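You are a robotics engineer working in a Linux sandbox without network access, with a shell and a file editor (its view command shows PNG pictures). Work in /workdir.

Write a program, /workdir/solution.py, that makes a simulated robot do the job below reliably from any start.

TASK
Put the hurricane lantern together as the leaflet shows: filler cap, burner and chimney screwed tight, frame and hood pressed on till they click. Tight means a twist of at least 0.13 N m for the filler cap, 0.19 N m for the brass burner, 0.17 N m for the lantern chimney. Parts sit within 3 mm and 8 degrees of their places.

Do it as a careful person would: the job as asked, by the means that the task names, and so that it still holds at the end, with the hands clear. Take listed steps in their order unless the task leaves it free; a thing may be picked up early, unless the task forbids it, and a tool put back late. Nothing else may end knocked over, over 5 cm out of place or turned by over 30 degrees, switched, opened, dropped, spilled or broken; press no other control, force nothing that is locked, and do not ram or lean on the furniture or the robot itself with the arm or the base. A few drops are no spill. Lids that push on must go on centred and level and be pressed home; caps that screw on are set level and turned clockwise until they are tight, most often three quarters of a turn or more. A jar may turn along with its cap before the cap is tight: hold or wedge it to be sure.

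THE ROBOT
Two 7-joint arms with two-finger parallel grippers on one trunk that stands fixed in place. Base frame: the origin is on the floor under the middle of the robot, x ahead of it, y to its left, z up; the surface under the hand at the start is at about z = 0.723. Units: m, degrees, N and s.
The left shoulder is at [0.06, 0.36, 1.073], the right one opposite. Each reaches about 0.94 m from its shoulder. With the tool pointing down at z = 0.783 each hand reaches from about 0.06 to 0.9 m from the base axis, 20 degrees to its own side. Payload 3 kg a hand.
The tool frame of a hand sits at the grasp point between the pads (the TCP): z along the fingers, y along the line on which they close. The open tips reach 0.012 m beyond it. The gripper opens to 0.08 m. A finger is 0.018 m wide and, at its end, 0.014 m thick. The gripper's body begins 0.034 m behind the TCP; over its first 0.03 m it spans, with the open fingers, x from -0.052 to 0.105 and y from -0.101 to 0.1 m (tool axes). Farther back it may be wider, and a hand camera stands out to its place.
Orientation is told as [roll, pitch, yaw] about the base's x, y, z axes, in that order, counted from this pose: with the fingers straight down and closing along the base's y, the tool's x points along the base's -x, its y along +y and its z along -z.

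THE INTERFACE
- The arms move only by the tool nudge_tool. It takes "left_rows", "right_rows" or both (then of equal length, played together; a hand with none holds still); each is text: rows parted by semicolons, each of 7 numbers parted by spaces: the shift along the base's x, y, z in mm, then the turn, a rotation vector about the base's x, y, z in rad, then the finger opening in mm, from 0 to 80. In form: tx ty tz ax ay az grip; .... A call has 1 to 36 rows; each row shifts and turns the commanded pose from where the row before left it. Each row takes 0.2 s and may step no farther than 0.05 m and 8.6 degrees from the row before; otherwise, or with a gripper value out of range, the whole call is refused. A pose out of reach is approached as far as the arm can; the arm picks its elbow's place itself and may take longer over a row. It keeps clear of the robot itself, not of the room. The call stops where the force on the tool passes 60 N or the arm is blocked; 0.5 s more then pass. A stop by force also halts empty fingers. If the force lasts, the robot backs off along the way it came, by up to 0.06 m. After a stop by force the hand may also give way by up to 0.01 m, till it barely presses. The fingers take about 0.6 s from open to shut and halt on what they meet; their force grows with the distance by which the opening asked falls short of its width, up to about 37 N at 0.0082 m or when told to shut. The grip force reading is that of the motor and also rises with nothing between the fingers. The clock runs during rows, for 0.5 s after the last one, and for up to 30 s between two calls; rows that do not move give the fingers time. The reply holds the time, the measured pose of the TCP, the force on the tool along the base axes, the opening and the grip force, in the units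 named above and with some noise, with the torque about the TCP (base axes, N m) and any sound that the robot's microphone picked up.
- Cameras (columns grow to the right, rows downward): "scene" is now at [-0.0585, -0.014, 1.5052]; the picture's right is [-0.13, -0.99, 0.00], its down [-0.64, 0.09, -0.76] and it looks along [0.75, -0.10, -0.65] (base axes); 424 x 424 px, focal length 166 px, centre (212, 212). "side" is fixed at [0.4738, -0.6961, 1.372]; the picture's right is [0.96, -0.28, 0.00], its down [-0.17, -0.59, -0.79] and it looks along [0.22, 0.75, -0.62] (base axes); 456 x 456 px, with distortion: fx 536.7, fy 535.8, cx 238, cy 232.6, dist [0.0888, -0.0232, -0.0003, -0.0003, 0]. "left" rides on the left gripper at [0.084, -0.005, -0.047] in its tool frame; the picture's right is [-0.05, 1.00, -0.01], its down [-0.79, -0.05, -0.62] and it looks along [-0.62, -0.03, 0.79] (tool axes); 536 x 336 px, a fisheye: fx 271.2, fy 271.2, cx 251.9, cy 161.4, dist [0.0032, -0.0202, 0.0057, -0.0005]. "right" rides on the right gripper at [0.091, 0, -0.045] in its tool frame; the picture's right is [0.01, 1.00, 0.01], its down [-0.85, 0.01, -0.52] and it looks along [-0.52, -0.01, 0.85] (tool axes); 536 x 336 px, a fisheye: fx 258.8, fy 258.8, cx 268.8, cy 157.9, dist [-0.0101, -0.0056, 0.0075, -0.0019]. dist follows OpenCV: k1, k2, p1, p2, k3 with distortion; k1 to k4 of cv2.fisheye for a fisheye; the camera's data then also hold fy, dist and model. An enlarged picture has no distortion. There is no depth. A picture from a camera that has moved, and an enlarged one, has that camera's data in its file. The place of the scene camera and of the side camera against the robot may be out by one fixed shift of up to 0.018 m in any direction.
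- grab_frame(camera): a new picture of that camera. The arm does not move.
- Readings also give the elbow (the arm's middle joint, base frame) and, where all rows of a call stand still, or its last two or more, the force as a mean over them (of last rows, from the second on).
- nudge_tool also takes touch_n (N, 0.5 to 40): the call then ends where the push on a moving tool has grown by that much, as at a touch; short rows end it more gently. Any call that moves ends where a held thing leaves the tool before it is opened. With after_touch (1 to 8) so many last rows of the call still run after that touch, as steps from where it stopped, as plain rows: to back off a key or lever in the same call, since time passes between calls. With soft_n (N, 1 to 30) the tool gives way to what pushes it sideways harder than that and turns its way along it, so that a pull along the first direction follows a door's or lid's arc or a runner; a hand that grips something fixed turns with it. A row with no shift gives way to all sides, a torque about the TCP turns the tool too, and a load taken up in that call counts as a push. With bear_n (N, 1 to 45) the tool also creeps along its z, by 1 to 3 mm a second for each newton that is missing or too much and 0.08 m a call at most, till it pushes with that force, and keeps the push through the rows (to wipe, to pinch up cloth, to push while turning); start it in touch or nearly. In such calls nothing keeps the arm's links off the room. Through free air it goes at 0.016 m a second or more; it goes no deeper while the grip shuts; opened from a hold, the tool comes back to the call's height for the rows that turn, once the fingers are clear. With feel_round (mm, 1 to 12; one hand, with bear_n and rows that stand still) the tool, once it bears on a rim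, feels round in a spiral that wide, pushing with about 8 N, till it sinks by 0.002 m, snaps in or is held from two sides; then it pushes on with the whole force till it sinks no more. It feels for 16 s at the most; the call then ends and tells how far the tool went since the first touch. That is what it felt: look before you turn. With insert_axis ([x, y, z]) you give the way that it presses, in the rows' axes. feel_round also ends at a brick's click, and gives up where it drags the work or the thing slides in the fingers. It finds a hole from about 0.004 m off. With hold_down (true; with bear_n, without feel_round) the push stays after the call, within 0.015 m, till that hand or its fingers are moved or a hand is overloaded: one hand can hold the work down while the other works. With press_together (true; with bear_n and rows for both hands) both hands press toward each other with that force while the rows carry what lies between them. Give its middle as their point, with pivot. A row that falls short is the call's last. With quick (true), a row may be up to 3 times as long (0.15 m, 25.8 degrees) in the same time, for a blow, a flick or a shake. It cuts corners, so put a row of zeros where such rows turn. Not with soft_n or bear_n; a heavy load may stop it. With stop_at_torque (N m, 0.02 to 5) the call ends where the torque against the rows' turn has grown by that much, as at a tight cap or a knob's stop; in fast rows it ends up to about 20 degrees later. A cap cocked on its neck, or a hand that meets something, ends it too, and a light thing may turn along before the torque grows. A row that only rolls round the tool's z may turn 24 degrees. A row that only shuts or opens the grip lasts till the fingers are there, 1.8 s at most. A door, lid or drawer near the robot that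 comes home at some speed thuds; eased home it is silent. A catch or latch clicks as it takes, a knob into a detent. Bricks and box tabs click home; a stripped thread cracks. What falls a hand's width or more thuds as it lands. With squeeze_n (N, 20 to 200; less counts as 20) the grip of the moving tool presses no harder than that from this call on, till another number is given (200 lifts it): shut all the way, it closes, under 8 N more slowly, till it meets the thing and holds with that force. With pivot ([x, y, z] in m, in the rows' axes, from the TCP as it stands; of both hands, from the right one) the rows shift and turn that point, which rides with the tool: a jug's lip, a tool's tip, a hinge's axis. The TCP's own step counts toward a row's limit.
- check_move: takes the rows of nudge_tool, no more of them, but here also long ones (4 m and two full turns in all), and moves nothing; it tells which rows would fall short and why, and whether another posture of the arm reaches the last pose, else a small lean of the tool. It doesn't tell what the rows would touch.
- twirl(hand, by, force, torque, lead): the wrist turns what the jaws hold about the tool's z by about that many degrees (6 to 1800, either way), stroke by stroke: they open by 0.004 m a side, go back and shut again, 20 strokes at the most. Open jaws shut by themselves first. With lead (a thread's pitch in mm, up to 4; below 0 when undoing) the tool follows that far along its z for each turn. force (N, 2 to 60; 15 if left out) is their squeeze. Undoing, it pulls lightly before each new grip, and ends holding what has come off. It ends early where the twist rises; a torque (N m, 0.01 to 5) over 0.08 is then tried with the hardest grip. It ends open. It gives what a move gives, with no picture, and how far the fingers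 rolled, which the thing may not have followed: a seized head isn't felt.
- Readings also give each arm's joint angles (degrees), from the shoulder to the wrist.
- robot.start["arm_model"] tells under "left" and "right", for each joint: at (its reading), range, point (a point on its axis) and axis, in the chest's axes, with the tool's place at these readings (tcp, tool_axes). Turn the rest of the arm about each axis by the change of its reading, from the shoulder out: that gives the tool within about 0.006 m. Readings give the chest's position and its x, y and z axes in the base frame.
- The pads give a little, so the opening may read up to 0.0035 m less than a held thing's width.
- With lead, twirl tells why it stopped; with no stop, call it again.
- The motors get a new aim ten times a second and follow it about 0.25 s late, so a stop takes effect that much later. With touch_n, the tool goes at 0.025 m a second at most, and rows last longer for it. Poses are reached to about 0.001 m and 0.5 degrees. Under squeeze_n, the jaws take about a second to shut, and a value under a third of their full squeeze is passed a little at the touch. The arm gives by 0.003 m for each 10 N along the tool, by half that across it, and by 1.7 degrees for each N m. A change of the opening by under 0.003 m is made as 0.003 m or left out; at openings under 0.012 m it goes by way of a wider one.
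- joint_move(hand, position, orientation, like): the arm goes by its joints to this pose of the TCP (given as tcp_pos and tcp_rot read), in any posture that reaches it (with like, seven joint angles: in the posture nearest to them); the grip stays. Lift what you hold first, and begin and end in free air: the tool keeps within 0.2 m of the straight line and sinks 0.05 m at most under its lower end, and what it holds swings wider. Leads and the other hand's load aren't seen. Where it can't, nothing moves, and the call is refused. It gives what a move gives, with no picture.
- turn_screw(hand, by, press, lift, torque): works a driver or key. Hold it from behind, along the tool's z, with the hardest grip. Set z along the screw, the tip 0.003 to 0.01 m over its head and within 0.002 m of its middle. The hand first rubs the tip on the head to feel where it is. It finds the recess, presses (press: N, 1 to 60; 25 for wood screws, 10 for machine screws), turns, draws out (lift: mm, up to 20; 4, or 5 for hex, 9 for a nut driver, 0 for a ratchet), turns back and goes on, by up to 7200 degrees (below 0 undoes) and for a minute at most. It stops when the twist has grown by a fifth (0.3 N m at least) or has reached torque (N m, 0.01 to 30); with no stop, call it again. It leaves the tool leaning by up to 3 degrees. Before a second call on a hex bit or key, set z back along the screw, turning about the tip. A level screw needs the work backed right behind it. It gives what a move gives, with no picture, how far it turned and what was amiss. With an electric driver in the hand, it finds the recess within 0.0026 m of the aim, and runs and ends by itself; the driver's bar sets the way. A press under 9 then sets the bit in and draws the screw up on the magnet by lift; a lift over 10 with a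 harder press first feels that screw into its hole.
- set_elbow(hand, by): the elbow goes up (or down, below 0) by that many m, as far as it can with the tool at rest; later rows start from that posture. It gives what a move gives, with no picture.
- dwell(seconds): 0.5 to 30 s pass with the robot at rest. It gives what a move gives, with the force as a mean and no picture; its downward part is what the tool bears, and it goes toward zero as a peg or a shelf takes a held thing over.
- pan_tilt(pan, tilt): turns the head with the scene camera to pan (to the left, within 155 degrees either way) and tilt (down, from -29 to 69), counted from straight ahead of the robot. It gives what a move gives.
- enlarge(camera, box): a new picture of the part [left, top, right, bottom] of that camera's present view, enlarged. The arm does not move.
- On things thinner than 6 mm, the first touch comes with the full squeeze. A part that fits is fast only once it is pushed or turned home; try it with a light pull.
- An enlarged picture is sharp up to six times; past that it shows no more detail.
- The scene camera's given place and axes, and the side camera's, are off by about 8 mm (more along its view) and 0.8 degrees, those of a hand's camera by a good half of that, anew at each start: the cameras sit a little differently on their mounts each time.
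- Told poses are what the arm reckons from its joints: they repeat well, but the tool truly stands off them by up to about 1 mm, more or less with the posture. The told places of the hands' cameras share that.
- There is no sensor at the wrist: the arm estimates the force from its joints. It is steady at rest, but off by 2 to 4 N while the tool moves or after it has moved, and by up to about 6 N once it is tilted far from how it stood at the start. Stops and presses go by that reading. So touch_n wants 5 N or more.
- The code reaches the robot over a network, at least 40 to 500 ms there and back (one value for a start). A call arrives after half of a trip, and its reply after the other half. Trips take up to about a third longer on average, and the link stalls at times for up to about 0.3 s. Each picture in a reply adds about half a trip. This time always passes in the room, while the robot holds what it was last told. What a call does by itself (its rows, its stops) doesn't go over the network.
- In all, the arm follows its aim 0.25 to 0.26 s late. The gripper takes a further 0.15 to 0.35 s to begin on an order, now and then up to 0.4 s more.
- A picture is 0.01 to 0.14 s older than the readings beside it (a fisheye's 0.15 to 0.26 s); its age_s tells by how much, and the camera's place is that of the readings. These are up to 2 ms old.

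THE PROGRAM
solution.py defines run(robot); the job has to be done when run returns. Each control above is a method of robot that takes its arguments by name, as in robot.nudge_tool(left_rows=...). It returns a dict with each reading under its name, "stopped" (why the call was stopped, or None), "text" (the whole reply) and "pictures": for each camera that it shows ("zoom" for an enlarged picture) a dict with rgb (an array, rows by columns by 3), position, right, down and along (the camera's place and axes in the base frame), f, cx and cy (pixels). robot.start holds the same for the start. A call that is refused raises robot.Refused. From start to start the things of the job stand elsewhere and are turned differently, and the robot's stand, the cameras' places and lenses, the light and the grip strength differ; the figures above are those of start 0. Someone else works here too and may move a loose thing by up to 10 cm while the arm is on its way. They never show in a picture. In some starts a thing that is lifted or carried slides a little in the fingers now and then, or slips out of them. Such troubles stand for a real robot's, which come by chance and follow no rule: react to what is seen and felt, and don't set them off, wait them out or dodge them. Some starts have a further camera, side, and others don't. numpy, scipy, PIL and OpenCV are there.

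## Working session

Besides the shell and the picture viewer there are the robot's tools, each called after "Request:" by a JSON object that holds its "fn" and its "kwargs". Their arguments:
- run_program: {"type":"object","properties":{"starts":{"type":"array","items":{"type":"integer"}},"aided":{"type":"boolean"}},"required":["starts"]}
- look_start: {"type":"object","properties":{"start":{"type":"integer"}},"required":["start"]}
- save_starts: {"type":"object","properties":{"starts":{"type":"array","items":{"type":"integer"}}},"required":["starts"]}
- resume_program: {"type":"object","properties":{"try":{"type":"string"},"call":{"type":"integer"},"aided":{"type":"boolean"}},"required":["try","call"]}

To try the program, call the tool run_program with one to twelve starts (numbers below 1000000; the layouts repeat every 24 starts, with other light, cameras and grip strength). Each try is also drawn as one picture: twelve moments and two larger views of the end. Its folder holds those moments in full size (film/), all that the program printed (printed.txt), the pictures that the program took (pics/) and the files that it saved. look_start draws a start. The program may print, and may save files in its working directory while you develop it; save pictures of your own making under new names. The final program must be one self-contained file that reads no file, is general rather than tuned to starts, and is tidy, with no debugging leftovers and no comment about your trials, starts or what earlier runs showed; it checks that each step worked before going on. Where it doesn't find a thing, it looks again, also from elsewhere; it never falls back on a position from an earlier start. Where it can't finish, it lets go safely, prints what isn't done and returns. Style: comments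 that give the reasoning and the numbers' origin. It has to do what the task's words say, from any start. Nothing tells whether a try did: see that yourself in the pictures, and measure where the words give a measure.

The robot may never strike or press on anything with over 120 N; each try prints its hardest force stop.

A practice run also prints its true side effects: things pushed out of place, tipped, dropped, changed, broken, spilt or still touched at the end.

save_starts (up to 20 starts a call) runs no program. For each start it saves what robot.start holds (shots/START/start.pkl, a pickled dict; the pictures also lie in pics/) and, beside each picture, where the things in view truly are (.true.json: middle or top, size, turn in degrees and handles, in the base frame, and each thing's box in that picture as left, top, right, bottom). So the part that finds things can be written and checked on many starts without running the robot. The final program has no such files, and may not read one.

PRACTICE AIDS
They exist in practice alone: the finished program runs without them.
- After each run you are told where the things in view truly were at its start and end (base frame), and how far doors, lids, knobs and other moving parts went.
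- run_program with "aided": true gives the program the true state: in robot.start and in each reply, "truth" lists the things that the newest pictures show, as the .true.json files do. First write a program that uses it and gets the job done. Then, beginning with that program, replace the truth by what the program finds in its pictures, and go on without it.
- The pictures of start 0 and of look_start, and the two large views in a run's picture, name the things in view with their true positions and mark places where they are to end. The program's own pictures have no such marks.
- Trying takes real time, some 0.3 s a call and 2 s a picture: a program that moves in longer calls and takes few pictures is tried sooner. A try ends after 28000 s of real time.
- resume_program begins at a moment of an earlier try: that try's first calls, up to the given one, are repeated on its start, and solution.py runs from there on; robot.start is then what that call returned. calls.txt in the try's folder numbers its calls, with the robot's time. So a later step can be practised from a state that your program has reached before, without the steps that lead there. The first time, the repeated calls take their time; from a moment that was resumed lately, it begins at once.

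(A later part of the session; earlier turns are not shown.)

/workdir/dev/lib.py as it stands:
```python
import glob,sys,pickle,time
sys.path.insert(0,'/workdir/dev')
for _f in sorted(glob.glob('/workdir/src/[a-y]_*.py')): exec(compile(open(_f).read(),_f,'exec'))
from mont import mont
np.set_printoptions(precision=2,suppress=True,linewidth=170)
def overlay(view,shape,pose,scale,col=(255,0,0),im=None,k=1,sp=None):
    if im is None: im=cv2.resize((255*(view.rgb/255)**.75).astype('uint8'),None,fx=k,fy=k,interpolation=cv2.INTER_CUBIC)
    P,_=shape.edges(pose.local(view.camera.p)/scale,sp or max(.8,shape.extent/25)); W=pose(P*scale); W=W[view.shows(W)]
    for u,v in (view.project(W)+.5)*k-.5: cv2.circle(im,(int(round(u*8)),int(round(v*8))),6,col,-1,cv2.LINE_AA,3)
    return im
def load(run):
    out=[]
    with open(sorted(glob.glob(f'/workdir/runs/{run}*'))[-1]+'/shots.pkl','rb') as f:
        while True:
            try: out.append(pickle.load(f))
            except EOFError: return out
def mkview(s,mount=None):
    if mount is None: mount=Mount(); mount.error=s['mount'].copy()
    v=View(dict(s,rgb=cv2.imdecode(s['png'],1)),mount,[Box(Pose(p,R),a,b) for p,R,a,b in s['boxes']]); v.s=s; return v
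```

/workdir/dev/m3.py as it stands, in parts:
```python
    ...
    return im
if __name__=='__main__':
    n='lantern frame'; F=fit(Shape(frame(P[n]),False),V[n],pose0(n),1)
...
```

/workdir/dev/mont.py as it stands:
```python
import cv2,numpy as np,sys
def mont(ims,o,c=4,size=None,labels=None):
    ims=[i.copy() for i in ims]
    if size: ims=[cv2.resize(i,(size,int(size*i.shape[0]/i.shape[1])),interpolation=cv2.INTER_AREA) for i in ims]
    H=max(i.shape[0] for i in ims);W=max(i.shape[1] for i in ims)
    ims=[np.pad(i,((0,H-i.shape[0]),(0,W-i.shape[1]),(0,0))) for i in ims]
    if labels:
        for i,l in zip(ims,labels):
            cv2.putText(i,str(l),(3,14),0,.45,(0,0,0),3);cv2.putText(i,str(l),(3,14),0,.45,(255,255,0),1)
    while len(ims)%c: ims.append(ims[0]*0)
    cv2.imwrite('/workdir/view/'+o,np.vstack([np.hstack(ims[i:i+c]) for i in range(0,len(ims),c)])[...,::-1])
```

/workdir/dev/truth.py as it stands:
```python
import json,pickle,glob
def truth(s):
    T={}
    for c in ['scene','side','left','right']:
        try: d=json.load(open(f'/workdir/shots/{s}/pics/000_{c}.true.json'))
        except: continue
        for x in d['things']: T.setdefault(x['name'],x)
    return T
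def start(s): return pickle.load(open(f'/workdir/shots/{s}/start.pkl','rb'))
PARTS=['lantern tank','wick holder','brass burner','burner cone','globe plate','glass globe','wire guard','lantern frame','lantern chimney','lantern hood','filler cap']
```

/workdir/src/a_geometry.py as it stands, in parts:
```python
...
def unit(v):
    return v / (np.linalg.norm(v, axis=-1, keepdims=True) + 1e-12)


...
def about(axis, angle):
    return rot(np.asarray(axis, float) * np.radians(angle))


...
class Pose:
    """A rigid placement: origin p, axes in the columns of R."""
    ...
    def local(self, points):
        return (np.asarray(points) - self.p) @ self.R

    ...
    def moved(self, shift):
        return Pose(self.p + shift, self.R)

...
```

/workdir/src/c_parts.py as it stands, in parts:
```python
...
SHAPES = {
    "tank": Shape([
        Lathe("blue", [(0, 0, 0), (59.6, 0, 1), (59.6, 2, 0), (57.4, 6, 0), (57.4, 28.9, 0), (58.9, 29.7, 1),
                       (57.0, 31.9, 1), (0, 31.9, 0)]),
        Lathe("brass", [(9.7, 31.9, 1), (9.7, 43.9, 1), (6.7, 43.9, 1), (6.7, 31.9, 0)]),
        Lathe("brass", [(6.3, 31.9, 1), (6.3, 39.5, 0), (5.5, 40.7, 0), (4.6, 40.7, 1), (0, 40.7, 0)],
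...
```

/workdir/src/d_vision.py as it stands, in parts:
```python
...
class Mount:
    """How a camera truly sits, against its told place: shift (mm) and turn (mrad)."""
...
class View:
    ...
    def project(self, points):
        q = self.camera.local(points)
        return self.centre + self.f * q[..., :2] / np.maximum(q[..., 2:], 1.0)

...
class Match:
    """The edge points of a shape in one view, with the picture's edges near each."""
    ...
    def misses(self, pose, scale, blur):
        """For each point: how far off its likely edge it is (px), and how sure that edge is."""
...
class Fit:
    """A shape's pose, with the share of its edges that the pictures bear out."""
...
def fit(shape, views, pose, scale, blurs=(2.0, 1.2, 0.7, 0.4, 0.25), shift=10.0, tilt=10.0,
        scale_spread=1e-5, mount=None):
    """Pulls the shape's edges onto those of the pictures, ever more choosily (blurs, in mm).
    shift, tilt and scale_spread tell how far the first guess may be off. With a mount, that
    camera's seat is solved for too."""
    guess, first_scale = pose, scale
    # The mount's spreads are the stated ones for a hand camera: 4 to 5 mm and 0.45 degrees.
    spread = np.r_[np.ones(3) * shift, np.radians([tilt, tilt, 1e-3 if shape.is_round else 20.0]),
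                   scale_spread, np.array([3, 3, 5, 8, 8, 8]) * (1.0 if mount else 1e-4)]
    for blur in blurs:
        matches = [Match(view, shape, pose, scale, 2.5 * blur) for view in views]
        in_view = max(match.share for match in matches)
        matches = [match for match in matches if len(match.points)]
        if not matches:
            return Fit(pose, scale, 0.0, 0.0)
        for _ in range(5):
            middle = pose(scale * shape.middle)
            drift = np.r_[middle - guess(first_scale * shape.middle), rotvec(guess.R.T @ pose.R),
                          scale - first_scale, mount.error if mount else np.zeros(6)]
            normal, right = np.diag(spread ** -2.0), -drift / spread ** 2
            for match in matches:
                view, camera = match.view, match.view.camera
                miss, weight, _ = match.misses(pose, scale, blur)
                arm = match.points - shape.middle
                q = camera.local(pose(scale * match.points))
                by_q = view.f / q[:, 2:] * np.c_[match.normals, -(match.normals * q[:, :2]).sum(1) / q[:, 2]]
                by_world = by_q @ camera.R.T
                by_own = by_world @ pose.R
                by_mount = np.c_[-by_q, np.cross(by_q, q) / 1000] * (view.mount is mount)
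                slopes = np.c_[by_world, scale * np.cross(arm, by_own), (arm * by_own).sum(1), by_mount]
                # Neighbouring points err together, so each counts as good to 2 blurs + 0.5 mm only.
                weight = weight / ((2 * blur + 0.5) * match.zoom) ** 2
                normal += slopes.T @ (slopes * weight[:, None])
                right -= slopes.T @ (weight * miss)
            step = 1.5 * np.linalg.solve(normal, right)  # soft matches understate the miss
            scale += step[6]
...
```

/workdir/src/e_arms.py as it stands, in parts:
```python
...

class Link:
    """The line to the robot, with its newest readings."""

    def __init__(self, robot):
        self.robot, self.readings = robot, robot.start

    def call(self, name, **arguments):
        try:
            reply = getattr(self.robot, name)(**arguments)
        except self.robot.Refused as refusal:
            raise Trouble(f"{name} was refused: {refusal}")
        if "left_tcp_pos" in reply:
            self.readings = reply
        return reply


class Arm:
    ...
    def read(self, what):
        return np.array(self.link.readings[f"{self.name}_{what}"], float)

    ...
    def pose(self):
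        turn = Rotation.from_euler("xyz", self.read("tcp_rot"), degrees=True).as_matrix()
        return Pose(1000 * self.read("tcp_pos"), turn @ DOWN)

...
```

View /workdir/view/a.png

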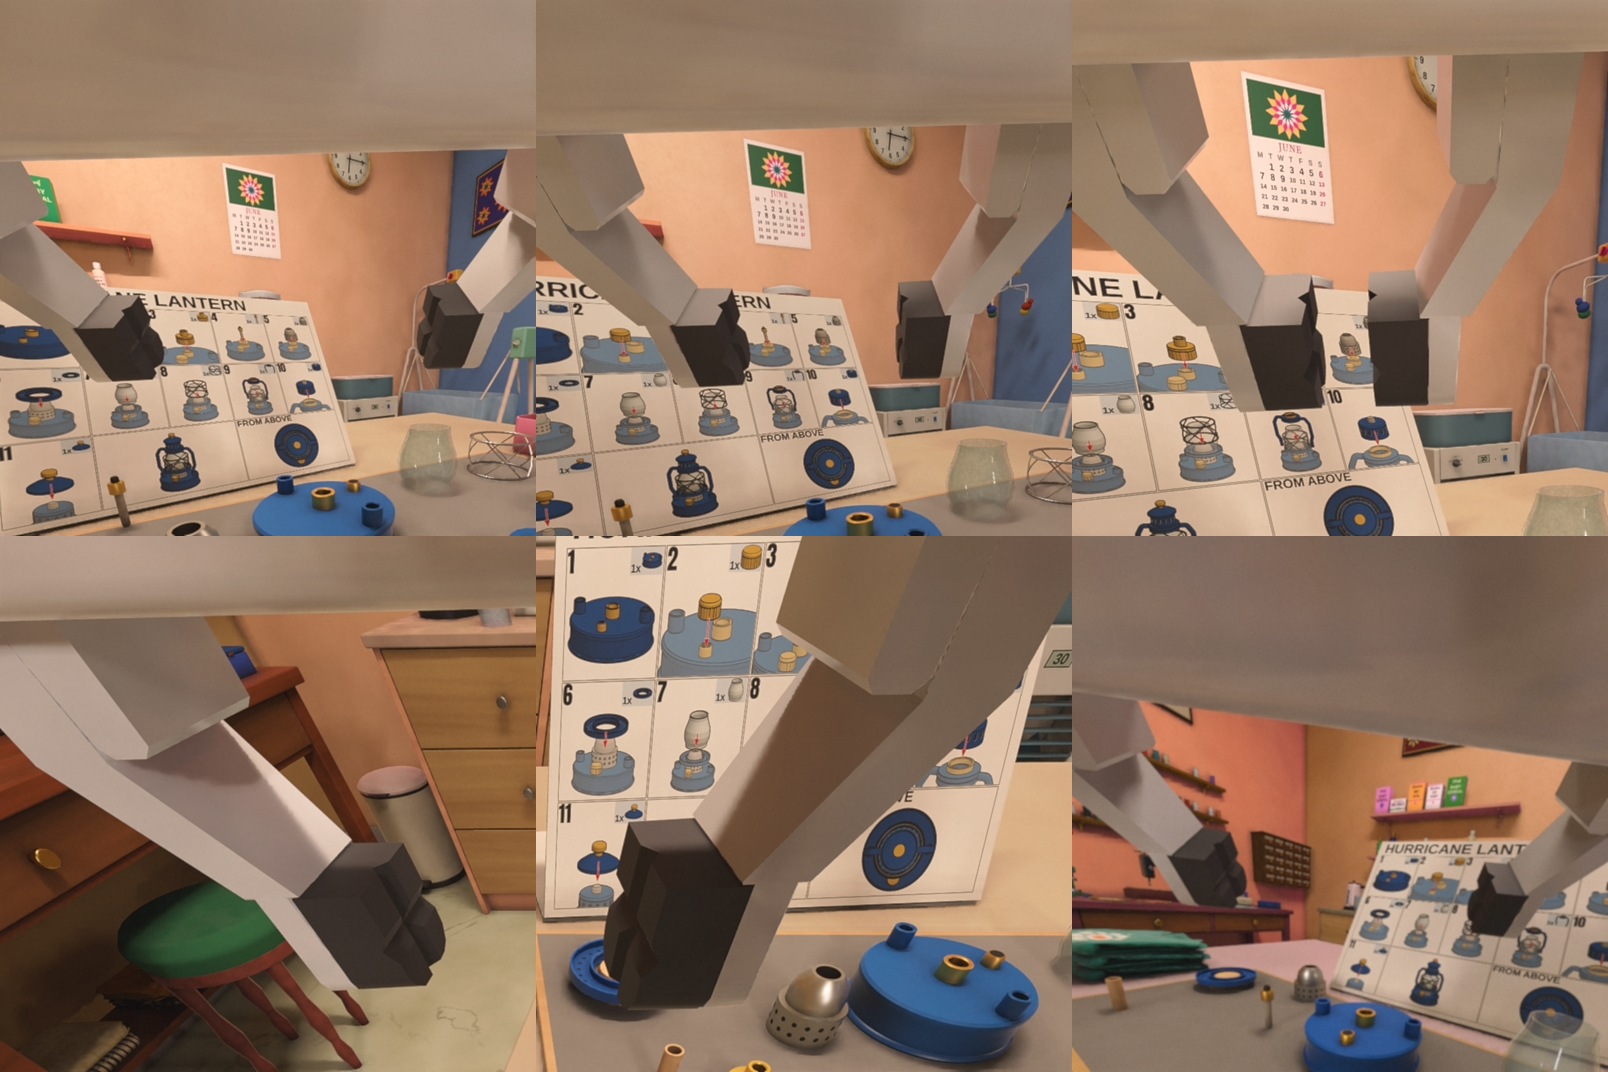

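```bash
cd /workdir && cat > dev/f1.py <<'E'
exec(open('/workdir/dev/lib.py').read())
out={}
for st in (0,3,9,16):
    S=load(f'008_start{st}')
    for cam in ('left','right'):
        m=Mount(); V=[mkview(s,m) for s in S if s['cam']==cam and s['tag']=='tank']
        t=V[0].s['truth']['tank']; g=Pose(np.r_[t['centre'][:2],t['foot_top_z'][0]]*1000,about(Z,t['yaw']))
        tr=V[0].s['truth']; 
        s0=t['size'][0]/.118
        F=fit(SHAPES['tank'],V,g,s0,blurs=(5,3,2,1.2,.7,.4,.25,.25,.25),tilt=.05,scale_spread=.03,mount=m)
        print(st,cam,len(V),'free ',F.pose.p-g.p,round(F.scale,4),round(s0,4),round(F.support,2),m.error, t['size'],tr['frame']['size'] if tr['frame'] else '')
        F=fit(SHAPES['tank'],V,g,s0,blurs=(2,1.2,.7,.4,.25,.25,.25,.25),tilt=.05,scale_spread=1e-5,mount=m)
        print(st,cam,len(V),'fixed',F.pose.p-g.p,round(F.scale,4),round(s0,4),round(F.support,2),m.error)
        out[st,cam]=m.error
pickle.dump(out,open('/tmp/mounts.pkl','wb'))
E
python3 dev/f1.py
```

```text
0 left 5 free  [-0.09  0.28  0.43] 0.9812 0.9831 0.66 [-3.06 -0.06  5.87 -1.74  4.1  -2.84] [0.116, 0.116, 0.046] [0.121, 0.059, 0.114]
0 left 5 fixed [-0.09  0.28  0.31] 0.9831 0.9831 0.66 [-3.06 -0.12  5.57 -1.99  3.94 -2.41]
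0 right 5 free  [0.2  0.99 0.56] 0.978 0.9831 0.6 [ 1.78 -0.34  0.5  -3.42  8.79 -4.65] [0.116, 0.116, 0.046] [0.121, 0.059, 0.114]
0 right 5 fixed [0.19 0.99 0.32] 0.9831 0.9831 0.59 [ 1.8  -0.57 -0.4  -4.08  8.68 -4.95]
3 left 7 free  [-0.17  0.46  1.12] 0.9844 0.9831 0.65 [ 1.76 -2.45 -3.81 -6.85 -4.8   0.49] [0.116, 0.116, 0.046] [0.121, 0.059, 0.114]
3 left 7 fixed [-0.18  0.46  1.12] 0.9831 0.9831 0.65 [ 1.77 -2.46 -3.51 -6.7  -4.85  0.44]
3 right 3 free  [-0.17  0.59  1.84] 0.9812 0.9831 0.72 [ 5.34 -2.43 -0.19 -8.47  7.63 -7.2 ] [0.116, 0.116, 0.046] [0.121, 0.059, 0.114]
3 right 3 fixed [-0.17  0.59  1.73] 0.9831 0.9831 0.72 [ 5.32 -2.45 -0.58 -8.57  7.67 -7.19]
9 left 5 free  [-0.68 -0.45  0.42] 0.9727 0.9746 0.68 [-3.17  0.45 -3.36 -0.44  2.48 -0.57] [0.115, 0.115, 0.045] [0.12, 0.059, 0.113]
9 left 5 fixed [-0.68 -0.44  0.36] 0.9746 0.9746 0.68 [-3.16  0.41 -3.73 -0.69  2.45 -0.45]
9 right 6 free  [-0.45  0.57  1.27] 0.9714 0.9746 0.69 [-1.21  4.74  5.43 -2.38 10.07 -3.48] [0.115, 0.115, 0.045] [0.12, 0.059, 0.113]
9 right 6 fixed [-0.42  0.56  1.22] 0.9746 0.9746 0.69 [-1.31  4.79  4.78 -2.61 10.19 -3.65]
16 left 7 free  [-0.85  0.92  1.83] 1.0456 1.0508 0.65 [ 3.69 -5.42 -0.5  -9.23 -5.28 -8.87] [0.124, 0.124, 0.049] [0.129, 0.063, 0.122]
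16 left 7 fixed [-0.83  0.94  1.83] 1.0508 1.0508 0.64 [ 3.66 -5.34 -1.56 -9.94 -5.33 -8.84]
16 right 3 free  [ 0.22 -1.33  1.81] 1.0566 1.0508 0.72 [-1.49  4.17  1.84 -2.36 20.04 -6.2 ] [0.124, 0.124, 0.049] [0.129, 0.063, 0.122]
16 right 3 fixed [ 0.21 -1.33  1.99] 1.0508 1.0508 0.72 [-1.5   4.2   3.01 -2.07 19.97 -6.21]
```

```bash
cd /workdir && cat > dev/f2.py <<'E'
exec(open('/workdir/dev/lib.py').read())
M=pickle.load(open('/tmp/mounts.pkl','rb'))
class Wire:
    is_round=False; extent=25; middle=np.zeros(3)
    def __init__(s,lines): s.lines=np.array(lines,float)
    def edges(s,eye,spacing,n=12):
        t=(np.arange(n)+1)/(n+1)
        a,b=s.lines[:,0],s.lines[:,1]
        return (a[:,None]+t[:,None]*(b-a)[:,None]).reshape(-1,3),np.repeat(unit(b-a),n,0)
P0=dict(x=8.8,zr=-5.8,zt=12.0,yr=9.5,yt=7.5,yo=12,yk=15,y0=1.5,xb=10,yb=17,zb=-21,yc=26,zc=-24,xc=10.4)
def lines(p,w):
    globals().update(p)
    L=[((x,yr,zr),(x,yt,zt)),((x,y0,zt),(x,yo,zt)),((x,yr,zr),(-x,yr,zr)),((-x,y0,zr),(-x,yr,zr)),((x,y0,zr),(x,yr,zr)),
       ((-x,yr,zr),(-xb,yb,zb)),((x,yo,zt),(x,yk,zr)),((x,yk,zr),(xc,yc,zc))]
    L=np.array(L)+[0,w/2,0]
    return np.vstack([L,L*[1,-1,1]])
if __name__=='__main__':
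  ims=[]
  for st,cam in ((0,'left'),(3,'left'),(9,'right')):
    S=load(f'008_start{st}'); m=Mount(); m.error=M[st,cam]
    V=[mkview(s,m) for s in S if s['cam']==cam and s['tag']=='finger']
    for v in V[2:4]:
        v.boxes=[]; ims.append(overlay(v,Wire(lines(P0,v.s['width'])),Pose(*v.s['tool']),1.0)[::-1,::-1])
  mont(ims,'a.png',3)
E
python3 dev/f2.py
```

```text
(no output)
```

View /workdir/view/a.png

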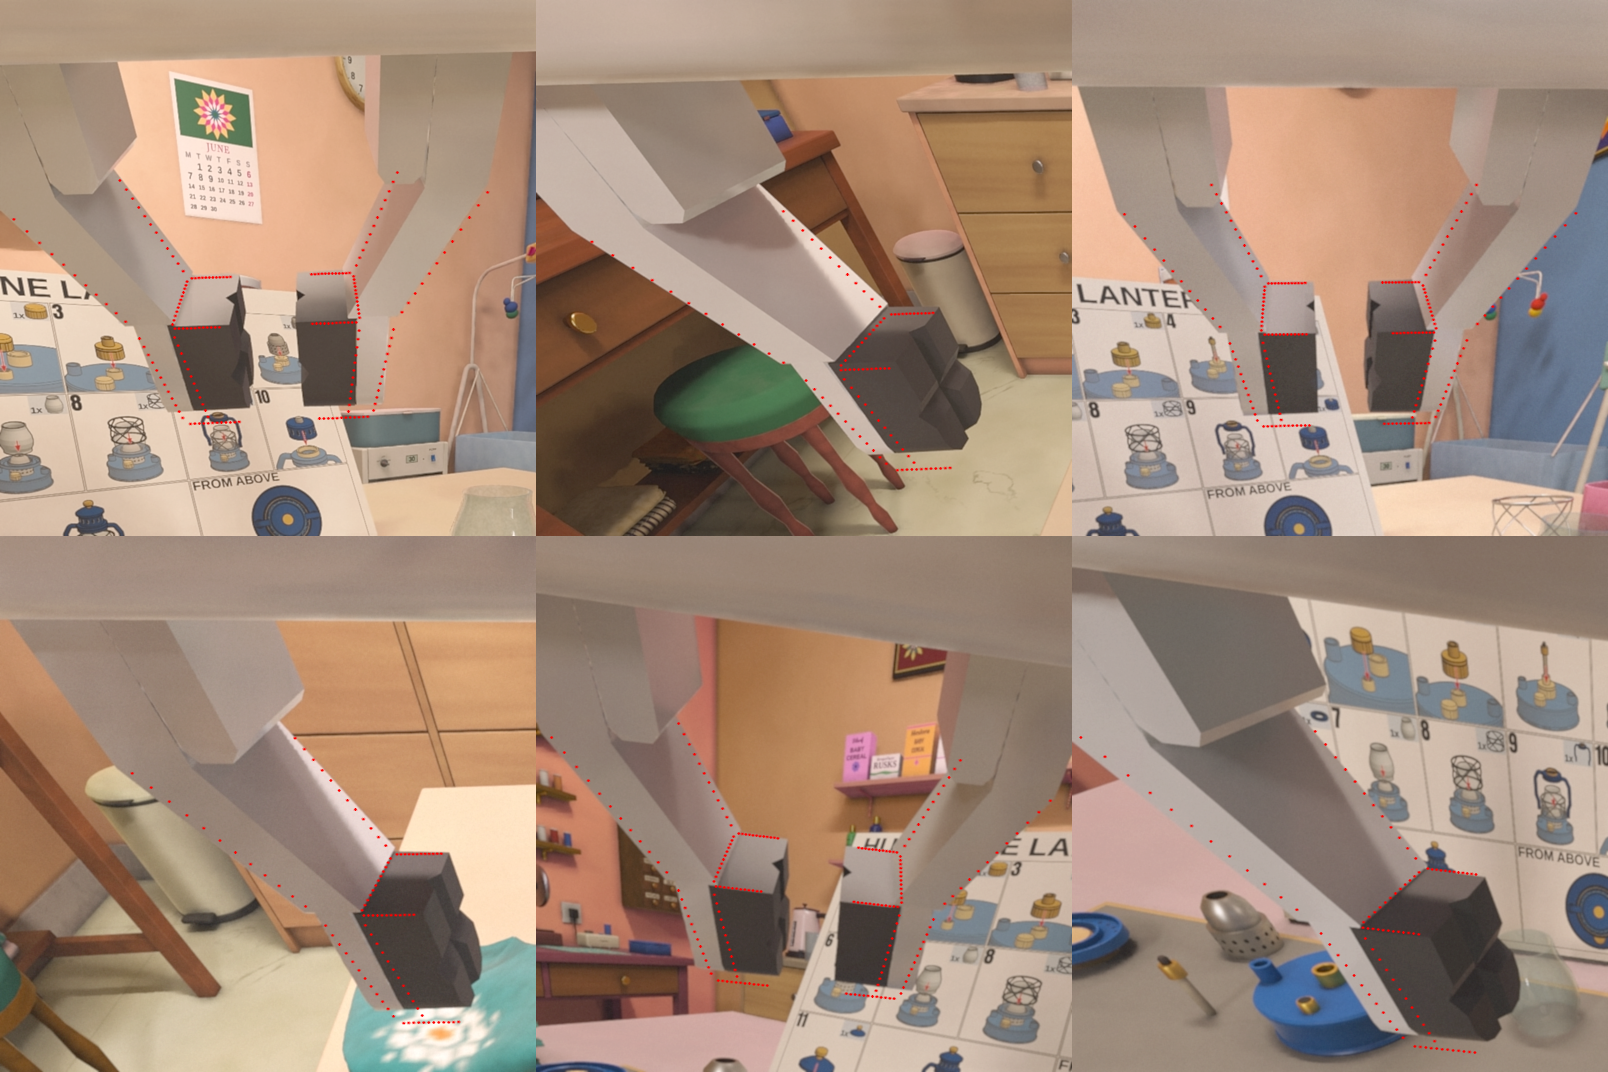

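```bash
cd /workdir && cat > dev/f3.py <<'E'
__name__='x'; exec(open('/workdir/dev/f2.py').read())
from scipy.optimize import least_squares
P=dict(x=8.8,xt=8.8,xf=8.8,zr=-5.8,zt=9.3,yr=9.8,yt=9.8,yo=13.8,yk=14.5,yk2=15,yb=17,yr2=9.8,yc=26)
def lines(p,w):
    globals().update(p); y0=1.5
    L=[((x,yr,zr),(xt,yt,zt)),((xt,y0,zt),(xt,yo,zt)),((x,yr,zr),(-xf,yr,zr)),((-xf,y0,zr),(-xf,yr,zr)),((x,y0,zr),(x,yr,zr)),
       ((-xf,yr2,zr),(-10,yb,-21)),((xt,yo,zt),(x,yk,zr)),((x,yk2,zr),(10.4,yc,-24))]
    L=np.array(L)+[0,w/2,0]
    return np.vstack([L,L*[1,-1,1]])
C=[]
for st in (0,3,9,16):
    S=load(f'008_start{st}')
    for cam in ('left','right'):
        m=Mount(); m.error=M[st,cam].copy()
        T=[mkview(s,m) for s in S if s['cam']==cam and s['tag']=='tank']; Fv=[mkview(s,m) for s in S if s['cam']==cam and s['tag']=='finger']
        for v in Fv: v.boxes=[]
        t=T[0].s['truth']['tank']; g=Pose(np.r_[t['centre'][:2],t['foot_top_z'][0]]*1000,about(Z,t['yaw'])); s0=t['size'][0]/.118
        F=fit(SHAPES['tank'],T,g,s0,tilt=.05)
        C.append(dict(st=st,cam=cam,m=m,T=T,F=Fv,g=g,s0=s0,x=np.r_[m.error,F.pose.p-g.p,0.,0]))
keys=list(P); xx=np.r_[[P[k] for k in keys],np.concatenate([c['x'] for c in C])]; n=len(keys); x00=xx.copy()
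def unpack(xx,i):
    c=C[i]; v=xx[n+11*i:n+11*i+11]; c['m'].error=v[:6]; return Pose(c['g'].p+v[6:9],about(Z,v[9])@c['g'].R),c['s0']+v[10]/1000
for blur in (1.2,.7,.5,.35,.25,.25,.2,.2):
    p=dict(zip(keys,xx)); D=[]
    for i,c in enumerate(C):
        pose,s=unpack(xx,i); d=[]
        for v in c['T']:
            mt=Match(v,SHAPES['tank'],pose,s,2.5*blur); miss,w,_=mt.misses(pose,s,blur)
            d.append((v,mt.points,None,mt.normals,(mt.uv*mt.normals).sum(1)-1.3*miss,np.sqrt(w)/mt.zoom))
        for v in c['F']:
            W=Wire(lines(p,v.s['width'])); tp=Pose(*v.s['tool']); mt=Match(v,W,tp,1.,2.5*blur); miss,w,_=mt.misses(tp,1.,blur)
            allp=W.edges(0,0)[0]; idx=np.argmin(np.linalg.norm(allp[None]-mt.points[:,None],axis=2),1)
            d.append((v,idx,tp,mt.normals,(mt.uv*mt.normals).sum(1)-1.3*miss,np.sqrt(w)/mt.zoom))
        D.append(d)
    def res(xx):
        p=dict(zip(keys,xx)); r=[(xx[:n]-x00[:n])/2]
        for i,d in enumerate(D):
            pose,s=unpack(xx,i); r.append(xx[n+11*i:n+11*i+11]/[3,3,5,8,8,8,1,1,1,3,3])
            for v,pts,tp,nr,tg,w in d:
                W=pose(s*pts) if tp is None else tp(Wire(lines(p,v.s['width'])).edges(0,0)[0][pts])
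                r.append(w*((v.project(W)*nr).sum(1)-tg))
        return np.concatenate(r)
    xx=least_squares(res,xx,max_nfev=3).x; print(blur,{k:round(float(v),2) for k,v in zip(keys,xx)})
for i,c in enumerate(C): print(c['st'],c['cam'],xx[n+11*i:n+11*i+11],xx[n+11*i:n+11*i+6]-M[c['st'],c['cam']])
pickle.dump({(c['st'],c['cam']):xx[n+11*i:n+11*i+11] for i,c in enumerate(C)},open('/tmp/mounts2.pkl','wb'))
ims=[]; p=dict(zip(keys,xx))
for i in (0,2,5):
    unpack(xx,i)
    for v in C[i]['F'][2:4]: ims.append(overlay(v,Wire(lines(p,v.s['width'])),Pose(*v.s['tool']),1.0)[::-1,::-1])
mont(ims,'a.png',3)
E
time python3 dev/f3.py
```

```text
1.2 {'x': 9.04, 'xt': 8.7, 'xf': 9.29, 'zr': -6.08, 'zt': 9.45, 'yr': 8.73, 'yt': 9.85, 'yo': 14.39, 'yk': 14.63, 'yk2': 15.66, 'yb': 16.66, 'yr2': 8.58, 'yc': 26.06}
0.7 {'x': 9.78, 'xt': 8.7, 'xf': 8.45, 'zr': -6.33, 'zt': 9.47, 'yr': 8.42, 'yt': 10.02, 'yo': 14.57, 'yk': 14.17, 'yk2': 15.23, 'yb': 16.46, 'yr2': 7.69, 'yc': 26.11}
0.5 {'x': 10.02, 'xt': 8.66, 'xf': 8.01, 'zr': -6.41, 'zt': 9.53, 'yr': 8.34, 'yt': 10.07, 'yo': 14.59, 'yk': 14.06, 'yk2': 15.11, 'yb': 16.44, 'yr2': 7.53, 'yc': 26.18}
0.35 {'x': 10.08, 'xt': 8.72, 'xf': 7.88, 'zr': -6.43, 'zt': 9.5, 'yr': 8.34, 'yt': 10.04, 'yo': 14.56, 'yk': 14.04, 'yk2': 15.1, 'yb': 16.44, 'yr2': 7.52, 'yc': 26.19}
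0.25 {'x': 10.05, 'xt': 8.8, 'xf': 7.89, 'zr': -6.41, 'zt': 9.47, 'yr': 8.37, 'yt': 10.01, 'yo': 14.53, 'yk': 14.07, 'yk2': 15.13, 'yb': 16.45, 'yr2': 7.53, 'yc': 26.23}
0.25 {'x': 10.01, 'xt': 8.82, 'xf': 7.92, 'zr': -6.35, 'zt': 9.48, 'yr': 8.39, 'yt': 9.99, 'yo': 14.51, 'yk': 14.09, 'yk2': 15.14, 'yb': 16.47, 'yr2': 7.55, 'yc': 26.25}
0.2 {'x': 9.95, 'xt': 8.87, 'xf': 7.98, 'zr': -6.3, 'zt': 9.48, 'yr': 8.43, 'yt': 9.96, 'yo': 14.49, 'yk': 14.11, 'yk2': 15.17, 'yb': 16.49, 'yr2': 7.56, 'yc': 26.28}
0.2 {'x': 9.91, 'xt': 8.89, 'xf': 8.02, 'zr': -6.26, 'zt': 9.47, 'yr': 8.46, 'yt': 9.94, 'yo': 14.47, 'yk': 14.13, 'yk2': 15.19, 'yb': 16.49, 'yr2': 7.57, 'yc': 26.28}
0 left [-3.21 -0.44  5.96 -2.16  3.8  -0.49 -0.13  0.18  0.04 -0.66 -1.31] [-0.15 -0.32  0.4  -0.17 -0.13  1.91]
0 right [ 1.85 -0.56 -0.28 -4.16  8.44 -5.03  0.21  0.97  0.41 -0.12 -1.25] [ 0.06  0.01  0.12 -0.08 -0.24 -0.08]
3 left [ 1.57 -2.65 -3.38 -6.84 -4.6   5.09 -0.17  0.38  0.89  0.34  0.27] [-0.2  -0.2   0.13 -0.14  0.25  4.65]
3 right [ 5.6  -3.38  0.38 -8.8   6.01 -5.93 -0.19  0.54  0.84  0.61 -1.58] [ 0.28 -0.93  0.95 -0.23 -1.66  1.25]
9 left [-3.13  0.63 -3.97 -0.73  2.37  0.1  -0.62 -0.47  0.63  0.44 -0.1 ] [ 0.03  0.22 -0.24 -0.04 -0.08  0.55]
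9 right [-1.37  5.    5.01 -2.07 10.15 -2.04 -0.38  0.55  1.47  0.27 -2.  ] [-0.06  0.21  0.23  0.55 -0.04  1.61]
16 left [ 3.54 -5.47 -0.64 -9.31 -6.22 -1.79 -0.86  0.82  1.81 -0.39 -4.34] [-0.12 -0.13  0.92  0.62 -0.89  7.05]
16 right [ 1.22  3.72  4.18 -2.03  7.41  1.47  0.16 -1.27  1.44 -0.12 -3.49] [  2.72  -0.48   1.17   0.05 -12.56   7.68]
real	0m23.742s
user	0m27.971s
sys	0m1.233s
```

View /workdir/view/a.png

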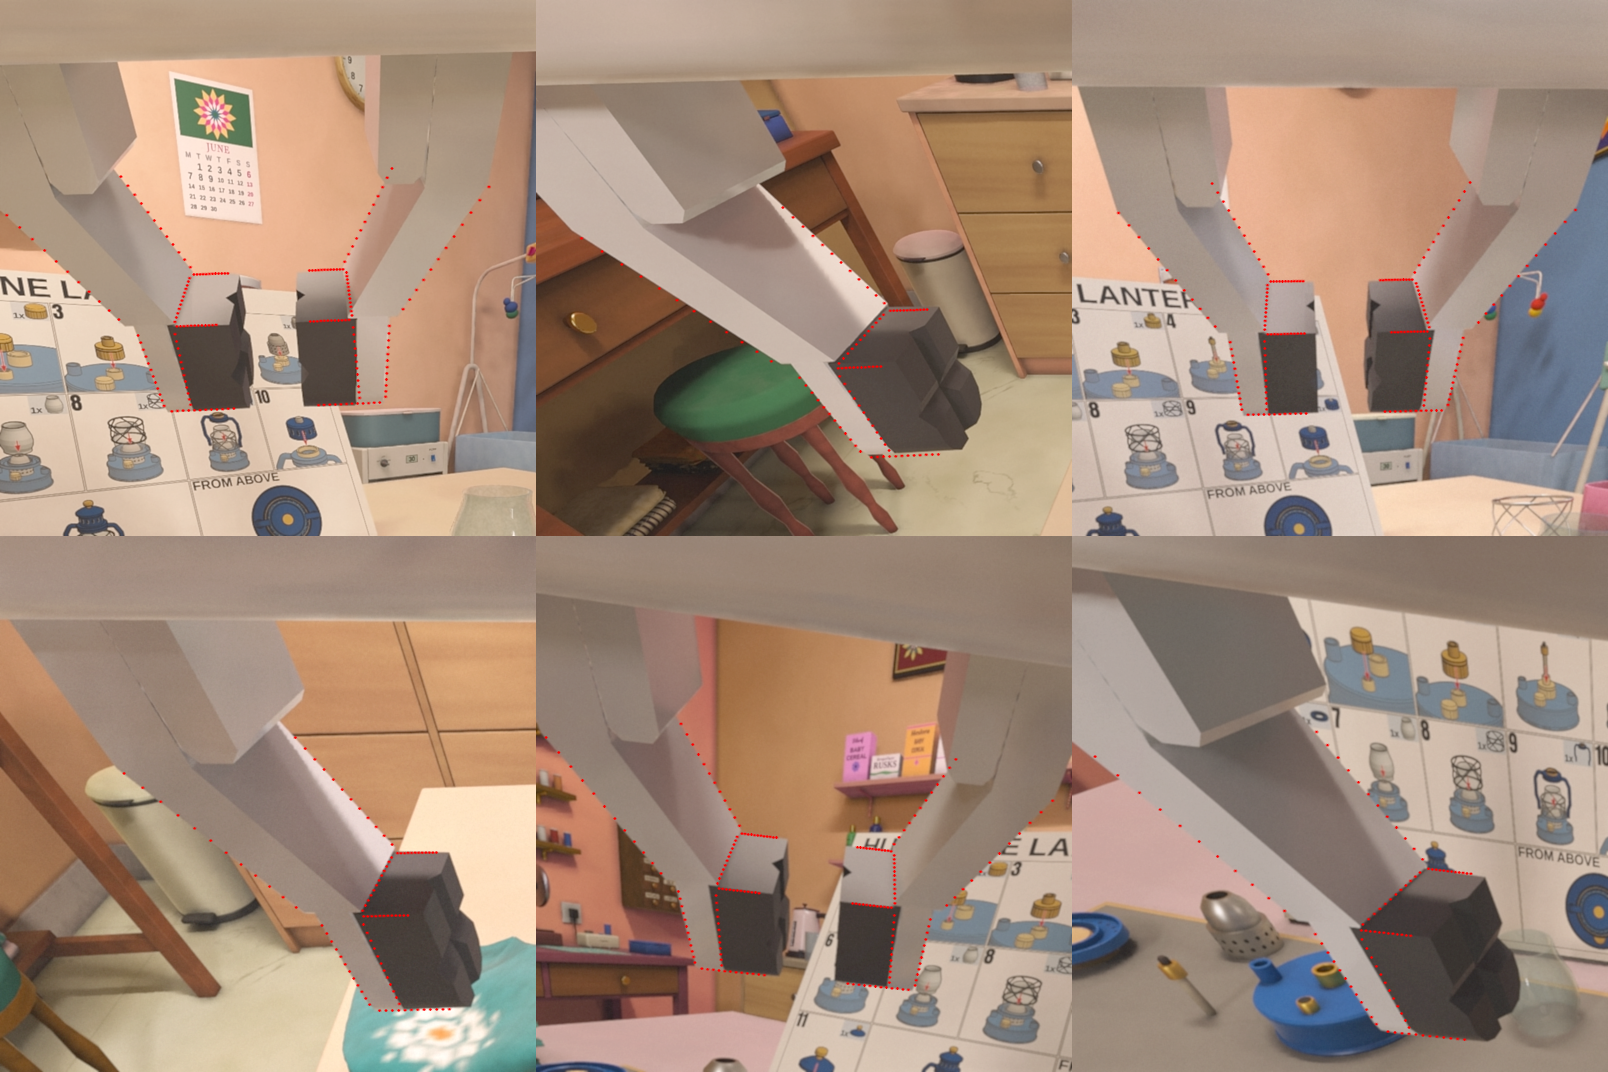

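```bash
cd /workdir && sed -i 's/^P=dict.*/P=dict(zr=-5.4,zf=-5.4,zt=10.0,yr=8.0,yp=9.6,yt=9.9,yo=14.4,yk=14.1,yk2=15,yb=16.5,yr2=7.6,yc=26)/; s/y0=1.5$/y0=1.5; x=xt=xf=8.8/; s/L=\[((x,yr,zr),(xt,yt,zt))/L=[((x,yp,zr),(xt,yt,zt))/; s/(-xf,\([a-z0-9]*\),zr)/(-xf,\1,zf)/g; s/\[3,3,5,8,8,8,1,1,1,3,3\]/[3,3,5,8,8,8,.4,.4,.15,3,3]/' dev/f3.py && sed -n 3,8p dev/f3.py && python3 dev/f3.py | tail -10
```

```text
P=dict(zr=-5.4,zf=-5.4,zt=10.0,yr=8.0,yp=9.6,yt=9.9,yo=14.4,yk=14.1,yk2=15,yb=16.5,yr2=7.6,yc=26)
def lines(p,w):
    globals().update(p); y0=1.5; x=xt=xf=8.8
    L=[((x,yp,zr),(xt,yt,zt)),((xt,y0,zt),(xt,yo,zt)),((x,yr,zr),(-xf,yr,zf)),((-xf,y0,zf),(-xf,yr,zf)),((x,y0,zr),(x,yr,zr)),
       ((-xf,yr2,zf),(-10,yb,-21)),((xt,yo,zt),(x,yk,zr)),((x,yk2,zr),(10.4,yc,-24))]
    L=np.array(L)+[0,w/2,0]
0.2 {'zr': -4.92, 'zf': -5.11, 'zt': 10.35, 'yr': 8.69, 'yp': 9.67, 'yt': 9.6, 'yo': 14.51, 'yk': 14.69, 'yk2': 15.8, 'yb': 16.91, 'yr2': 7.81, 'yc': 26.75}
0.2 {'zr': -4.91, 'zf': -5.1, 'zt': 10.35, 'yr': 8.72, 'yp': 9.67, 'yt': 9.6, 'yo': 14.51, 'yk': 14.7, 'yk2': 15.8, 'yb': 16.91, 'yr2': 7.81, 'yc': 26.75}
0 left [-3.16 -0.87  6.7  -2.31  3.45  0.25 -0.17  0.2  -0.25 -0.72 -3.88] [-0.1  -0.75  1.13 -0.32 -0.48  2.66]
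0 right [ 1.77 -1.    0.47 -4.34  8.82 -5.86  0.16  0.92 -0.06 -0.07 -3.02] [-0.02 -0.43  0.87 -0.26  0.14 -0.92]
3 left [ 1.72 -3.08 -2.68 -6.92 -5.26  5.95 -0.16  0.4   0.34  0.28 -0.94] [-0.05 -0.62  0.83 -0.22 -0.41  5.51]
3 right [ 5.61 -3.74  1.03 -7.38  5.71 -6.05 -0.2   0.52  0.1   0.61 -2.66] [ 0.29 -1.28  1.61  1.19 -1.96  1.14]
9 left [-3.11  0.16 -3.3  -0.83  2.12  0.7  -0.64 -0.43  0.14  0.4  -1.47] [ 0.05 -0.25  0.43 -0.14 -0.33  1.15]
9 right [-1.34  4.53  5.66 -1.75 10.05 -1.73 -0.34  0.49  0.79  0.25 -2.64] [-0.03 -0.26  0.88  0.87 -0.14  1.91]
16 left [ 3.84 -6.11 -0.13 -9.15 -7.56 -0.17 -0.81  0.86  0.83 -0.51 -3.35] [ 0.17 -0.78  1.42  0.79 -2.24  8.67]
16 right [ 1.49  3.61  4.76  1.47  5.87  3.37  0.18 -1.19  0.21 -0.3  -3.  ] [  2.99  -0.59   1.75   3.54 -14.1    9.57]
```

```bash
cd /workdir && python3 - <<'E'
import re
p='src/d_vision.py'; s=open(p).read()
s=s.replace('''        scale_spread=1e-5, mount=None):''','''        scale_spread=1e-5, mount=None, anchors=()):''')
s=s.replace('''    camera's seat is solved for too."""''','''    camera's seat is solved for too, helped by anchors: (view, shape, known pose)."""''')
s=s.replace('''            return Fit(pose, scale, 0.0, 0.0)
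        for _ in range(5):''','''            return Fit(pose, scale, 0.0, 0.0)
        fixed = [(Match(*anchor, 1.0, 2.5 * blur), anchor[2], 1.0) for anchor in anchors]
        for _ in range(5):''')
s=s.replace('''            for match in matches:
                view, camera = match.view, match.view.camera
                miss, weight, _ = match.misses(pose, scale, blur)
                arm = match.points - shape.middle
                q = camera.local(pose(scale * match.points))''','''            for match, place, size in [(match, pose, scale) for match in matches] + fixed:
                view, camera = match.view, match.view.camera
                miss, weight, _ = match.misses(place, size, blur)
                arm = match.points - shape.middle
                q = camera.local(place(size * match.points))''')
s=s.replace("by_world = by_q @ camera.R.T\n","by_world = by_q @ camera.R.T * (place is pose)\n")
open(p,'w').write(s)
p='src/e_arms.py'; s=open(p).read()
s=s.replace('''class Link:''','''class FingerOutline:
    """The straight edges of the fingers that their own hand's camera sees, measured in its pictures."""
    extent, middle = 25.0, np.zeros(3)
    LINES = np.array([
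        [(8.8, 9.7, -4.9), (8.8, 9.6, 10.35)], [(8.8, 1.5, 10.35), (8.8, 14.5, 10.35)],
        [(8.8, 8.7, -4.9), (-8.8, 8.7, -5.1)], [(-8.8, 1.5, -5.1), (-8.8, 8.7, -5.1)],
        [(8.8, 1.5, -4.9), (8.8, 8.7, -4.9)], [(-8.8, 7.8, -5.1), (-10, 16.9, -21)],
        [(8.8, 14.5, 10.35), (8.8, 14.7, -4.9)], [(8.8, 15.8, -4.9), (10.4, 26.75, -24)]])

    def __init__(self, opening):
        lines = self.LINES + opening / 2 * Y
        self.lines = np.vstack([lines, lines * [1, -1, 1]])

    def edges(self, eye, spacing):
        first, run = self.lines[:, :1], np.diff(self.lines, axis=1)
        points = first + np.linspace(0.08, 0.92, 12)[:, None] * run
        return points.reshape(-1, 3), unit(run[:, 0]).repeat(12, 0)


class Link:''')
open(p,'w').write(s)
E
cat > dev/f4.py <<'E'
exec(open('/workdir/dev/lib.py').read())
M=pickle.load(open('/tmp/mounts2.pkl','rb'))
for st in (0,3,9,16):
    S=load(f'008_start{st}')
    for cam in ('left','right'):
      for use in ([0,1],[1,-1],[0,1,-1]):
        m=Mount(); V=[mkview(s,m) for s in S if s['cam']==cam and s['tag']=='tank']; Fv=[mkview(s,m) for s in S if s['cam']==cam and s['tag']=='finger']
        for v in Fv: v.boxes=[]
        t=V[0].s['truth']['tank']; g=Pose(np.r_[t['centre'][:2],t['foot_top_z'][0]]*1000,about(Z,t['yaw']))
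        A=[(v,FingerOutline(v.s['width']),Pose(*v.s['tool'])) for v in (Fv[0],Fv[2])]
        t0=time.time()
        F=fit(SHAPES['tank'],[V[i] for i in use],g.moved([3,-3,4]),1.01,blurs=(5,3,3,2,1.2,.7,.4,.25,.25),tilt=.05,scale_spread=.03,mount=m,anchors=A)
        print(st,cam,use,F.pose.p-g.p,round(F.scale-t['size'][0]/.118,4),round(F.support,2),m.error-M[st,cam][:6],round(time.time()-t0,1))
E
python3 dev/f4.py; python3 - <<'E'
import sys; sys.path.insert(0,'/workdir/dev')
from truth import *
print('   ',' '.join(f"{n.split()[-1][:7]:>9}" for n in PARTS))
for s in range(24):
    T=truth(s); print(f'{s:2d} ',' '.join(f"{round(T[n]['centre'][0]*1000):4d},{round(T[n]['centre'][1]*1000):4d}" if n in T else '    -    ' for n in PARTS), 'side' if 'side' in start(s)['pictures'] else '')
E
```

```text
0 left [0, 1] [-0.02 -0.07 -0.61] -0.002 0.7 [-0.22  0.05  0.15 -0.06  0.01 -2.18] 0.3
0 left [1, -1] [-1.1   0.72  1.07] -0.0136 0.69 [-0.88  0.    0.11 -0.73  6.63 -3.83] 0.3
0 left [0, 1, -1] [-0.56  0.14 -0.1 ] -0.0039 0.62 [-0.26  0.05 -0.1   0.77  0.24 -2.1 ] 0.4
0 right [0, 1] [-0.03  0.79  0.19] -0.0045 0.65 [ 0.14  0.15  0.03  0.87 -0.19  1.26] 0.3
0 right [1, -1] [-0.59  0.31  1.18] -0.0102 0.62 [ 1.19 -0.05  0.08 -1.2  -8.73  5.33] 0.2
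0 right [0, 1, -1] [-0.16  0.82  0.29] -0.0048 0.56 [ 0.21  0.14 -0.01  0.96 -0.49  1.86] 0.4
3 left [0, 1] [-0.34  0.03  0.42] -0.0023 0.66 [-0.18  0.09  0.18 -0.09 -1.37 -1.57] 0.2
3 left [1, -1] [-1.31  0.63  1.67] -0.0113 0.65 [-0.8   0.06  0.1  -0.02  4.26 -3.37] 0.2
3 left [0, 1, -1] [-0.98  0.18  0.95] -0.0046 0.62 [-0.36  0.08 -0.06  0.88 -0.5  -3.12] 0.3
3 right [0, 1] [-0.16  0.57  0.07] -0.0031 0.73 [ 0.33 -0.21  0.15 -1.38 -1.73  1.06] 0.2
3 right [1, -1] [-0.51  1.11  0.52] -0.0057 0.71 [-0.43 -0.12  0.14 -0.78  4.56 -1.16] 0.2
3 right [0, 1, -1] [-0.25  0.54  0.55] -0.0049 0.7 [-0.05 -0.05  0.34 -1.31  0.57 -0.65] 0.4
9 left [0, 1] [-0.53 -0.33  0.1 ] -0.0003 0.69 [ 0.1   0.02  0.   -0.01 -0.55  0.33] 0.2
9 left [1, -1] [-1.17  0.09  1.15] -0.0072 0.68 [-0.34 -0.12  0.04 -1.6   3.2  -1.09] 0.3
9 left [0, 1, -1] [-0.74 -0.34  0.3 ] -0.0016 0.66 [-0.09  0.06 -0.03  0.37  0.42 -1.18] 0.4
9 right [0, 1] [-0.07  0.54  0.75] -0.0018 0.68 [-0.03  0.05  0.24 -0.83 -0.25 -1.07] 0.3
9 right [1, -1] [-0.58  0.24  1.53] -0.0073 0.67 [-0.1   0.03  0.23 -1.07  0.09 -1.82] 0.2
9 right [0, 1, -1] [-0.36  0.34  1.17] -0.0042 0.68 [-0.11  0.08  0.17 -0.4   0.12 -1.88] 0.4
16 left [0, 1] [-0.21  0.05  0.66] -0.0033 0.68 [-0.06  0.11  0.73 -1.11 -2.28  0.31] 0.3
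16 left [1, -1] [-1.21  0.5   1.74] -0.0126 0.67 [-0.81  0.22  0.63  0.22  3.45 -2.5 ] 0.3
16 left [0, 1, -1] [-0.95  0.15  1.23] -0.0061 0.64 [-0.37  0.12  0.41 -0.1  -0.77 -2.05] 0.4
16 right [0, 1] [ 0.17 -1.3   1.71] -0.0084 0.75 [ 0.43 -0.43  0.45 -6.79 -3.05  1.53] 0.3
16 right [1, -1] [ 0.48 -0.35  0.87] -0.0042 0.71 [-0.74 -0.2   0.19 -3.44  7.4  -3.11] 0.3
16 right [0, 1, -1] [ 0.13 -1.29  1.58] -0.0085 0.67 [-0.79 -0.13  0.45 -4.22  3.92 -5.01] 0.3
         tank    holder    burner      cone     plate     globe     guard     frame   chimney      hood       cap
 0   787, -13  911, 139  699, 157  774,  88  838, 209  828,-172  811,-286  657,-250  668,-115  538, -65  613, 128 side
 1   758, 114  906, 195  729, 235  661, -57  811, 291  790,-117  823,-241  666,-227  878, 150  559, -90  571,   5 side
 2   779, -32  908, 241  652, 210  644,-146  834, 271  838,-177  827,-293  689,-231  733, 303  605,  78  766, 166 side
 3   778,  93  678, 332  560, 140  642,   4  794, 365  752, -59  920,-184  734,-186  744, 191  645, 272  558, 277 side
 4   791,  69  644, 401  607, 256  759, -75  793, 331  845, -79  853,-215  677,-189  845, 231  583, 139  677,  98 side
 5   766, 124  671, 381  549, 182  652,  75  770, 381  807, -72  888,-169  659, -64  810, 208  542,  26  696, 253 side
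 6   787, 105  810, 228  602, 236  667,   9  830, 319  794, -70  844,-225  717,-137  904, 253  670, 156  604,-141 side
 7   808, 106  773, 379  673, 246  691,  36  842, 358  825, -28  881,-150  679,-141  818, 254  608,  43  762, 234 side
 8   785,  66  722, 437  574,  77  753, -40  829, 359  705,-198  860,-188  614,-118  847, 191  668, 222  718, 279 side
 9   785, -11  765,  99  568, -39  872, 130  829, 255  809,-172  783,-290  597,-234  633, -86  566, 140  637,  -6 side
10   800, -63  911, 175  580, -69  746, 217  813, 178  816,-188  793,-327  666,-348  686,-159  590,  50  694, -87 side
11   812, 167  563, 438  551,  99  707, 353  761, 449  644,  83  840, -66  684,-104  667,  18  625, 261  561, 376 side
12   796, 241  675, 435  601, 367  706,  61  768, 480  849, 108  862, -41  699, -51  722, 386  624, 215  563, 296 side
13   836, 153  766, 450  682, 246  595, 369  784, 360  888, -61  840,-207  722,-159  662, -18  664, 108  620, 214 side
14   786,  86  828, 436  583,  82  786, 202  822, 384  830, -48  799,-193  669,-181  668,  27  606, 204  637, 296 side
15   764, 197  779, 343  584, 113  688,  16  813, 409  873,  22  828,-112  681,-102  891, 274  739, 306  646, 345 side
16   779, 106  822, 456  684, 259  636,  14  760, 401  816, -13  854,-136  692,-155  855, 235  595, 174  584, 267 side
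17   781, 204  765, 288  650, 190  700,  65  796, 454  875,  84  867, -94  739, -36  801, 338  596,  21  580, 207 side
18   774,  26  878, 215  697, 183  678, -36  771, 318  836, -95  787,-246  663,-201  808, 232  562,-102  624, 248 side
19   801, 233  604, 513  581, 244  662, 144  790, 476  818,  35  841, -49  685, -24  823, 384  572, 162  634, 303 side
20   784,  91  843, 235  592, 222  700, 179  766, 330  730,-104  861,-177  672,-208  648,   0  550,  32  682, 287 side
21   773,  53  870, 123  655,  22  789, 161  798, 293  841, -99  828,-248  697,-262  669, -40  569, 134  560,-166 side
22   808, 155  768, 295  703, 314  585, 438  785, 411  778,   6  814,-148  679,-101  664,  55  528, 224  621, 244 side
23   763, 169  561, 457  557, 273  697, 287  746, 468  823,  66  844,-101  679, -14  630, 109  555, 121  677, 383 side
```

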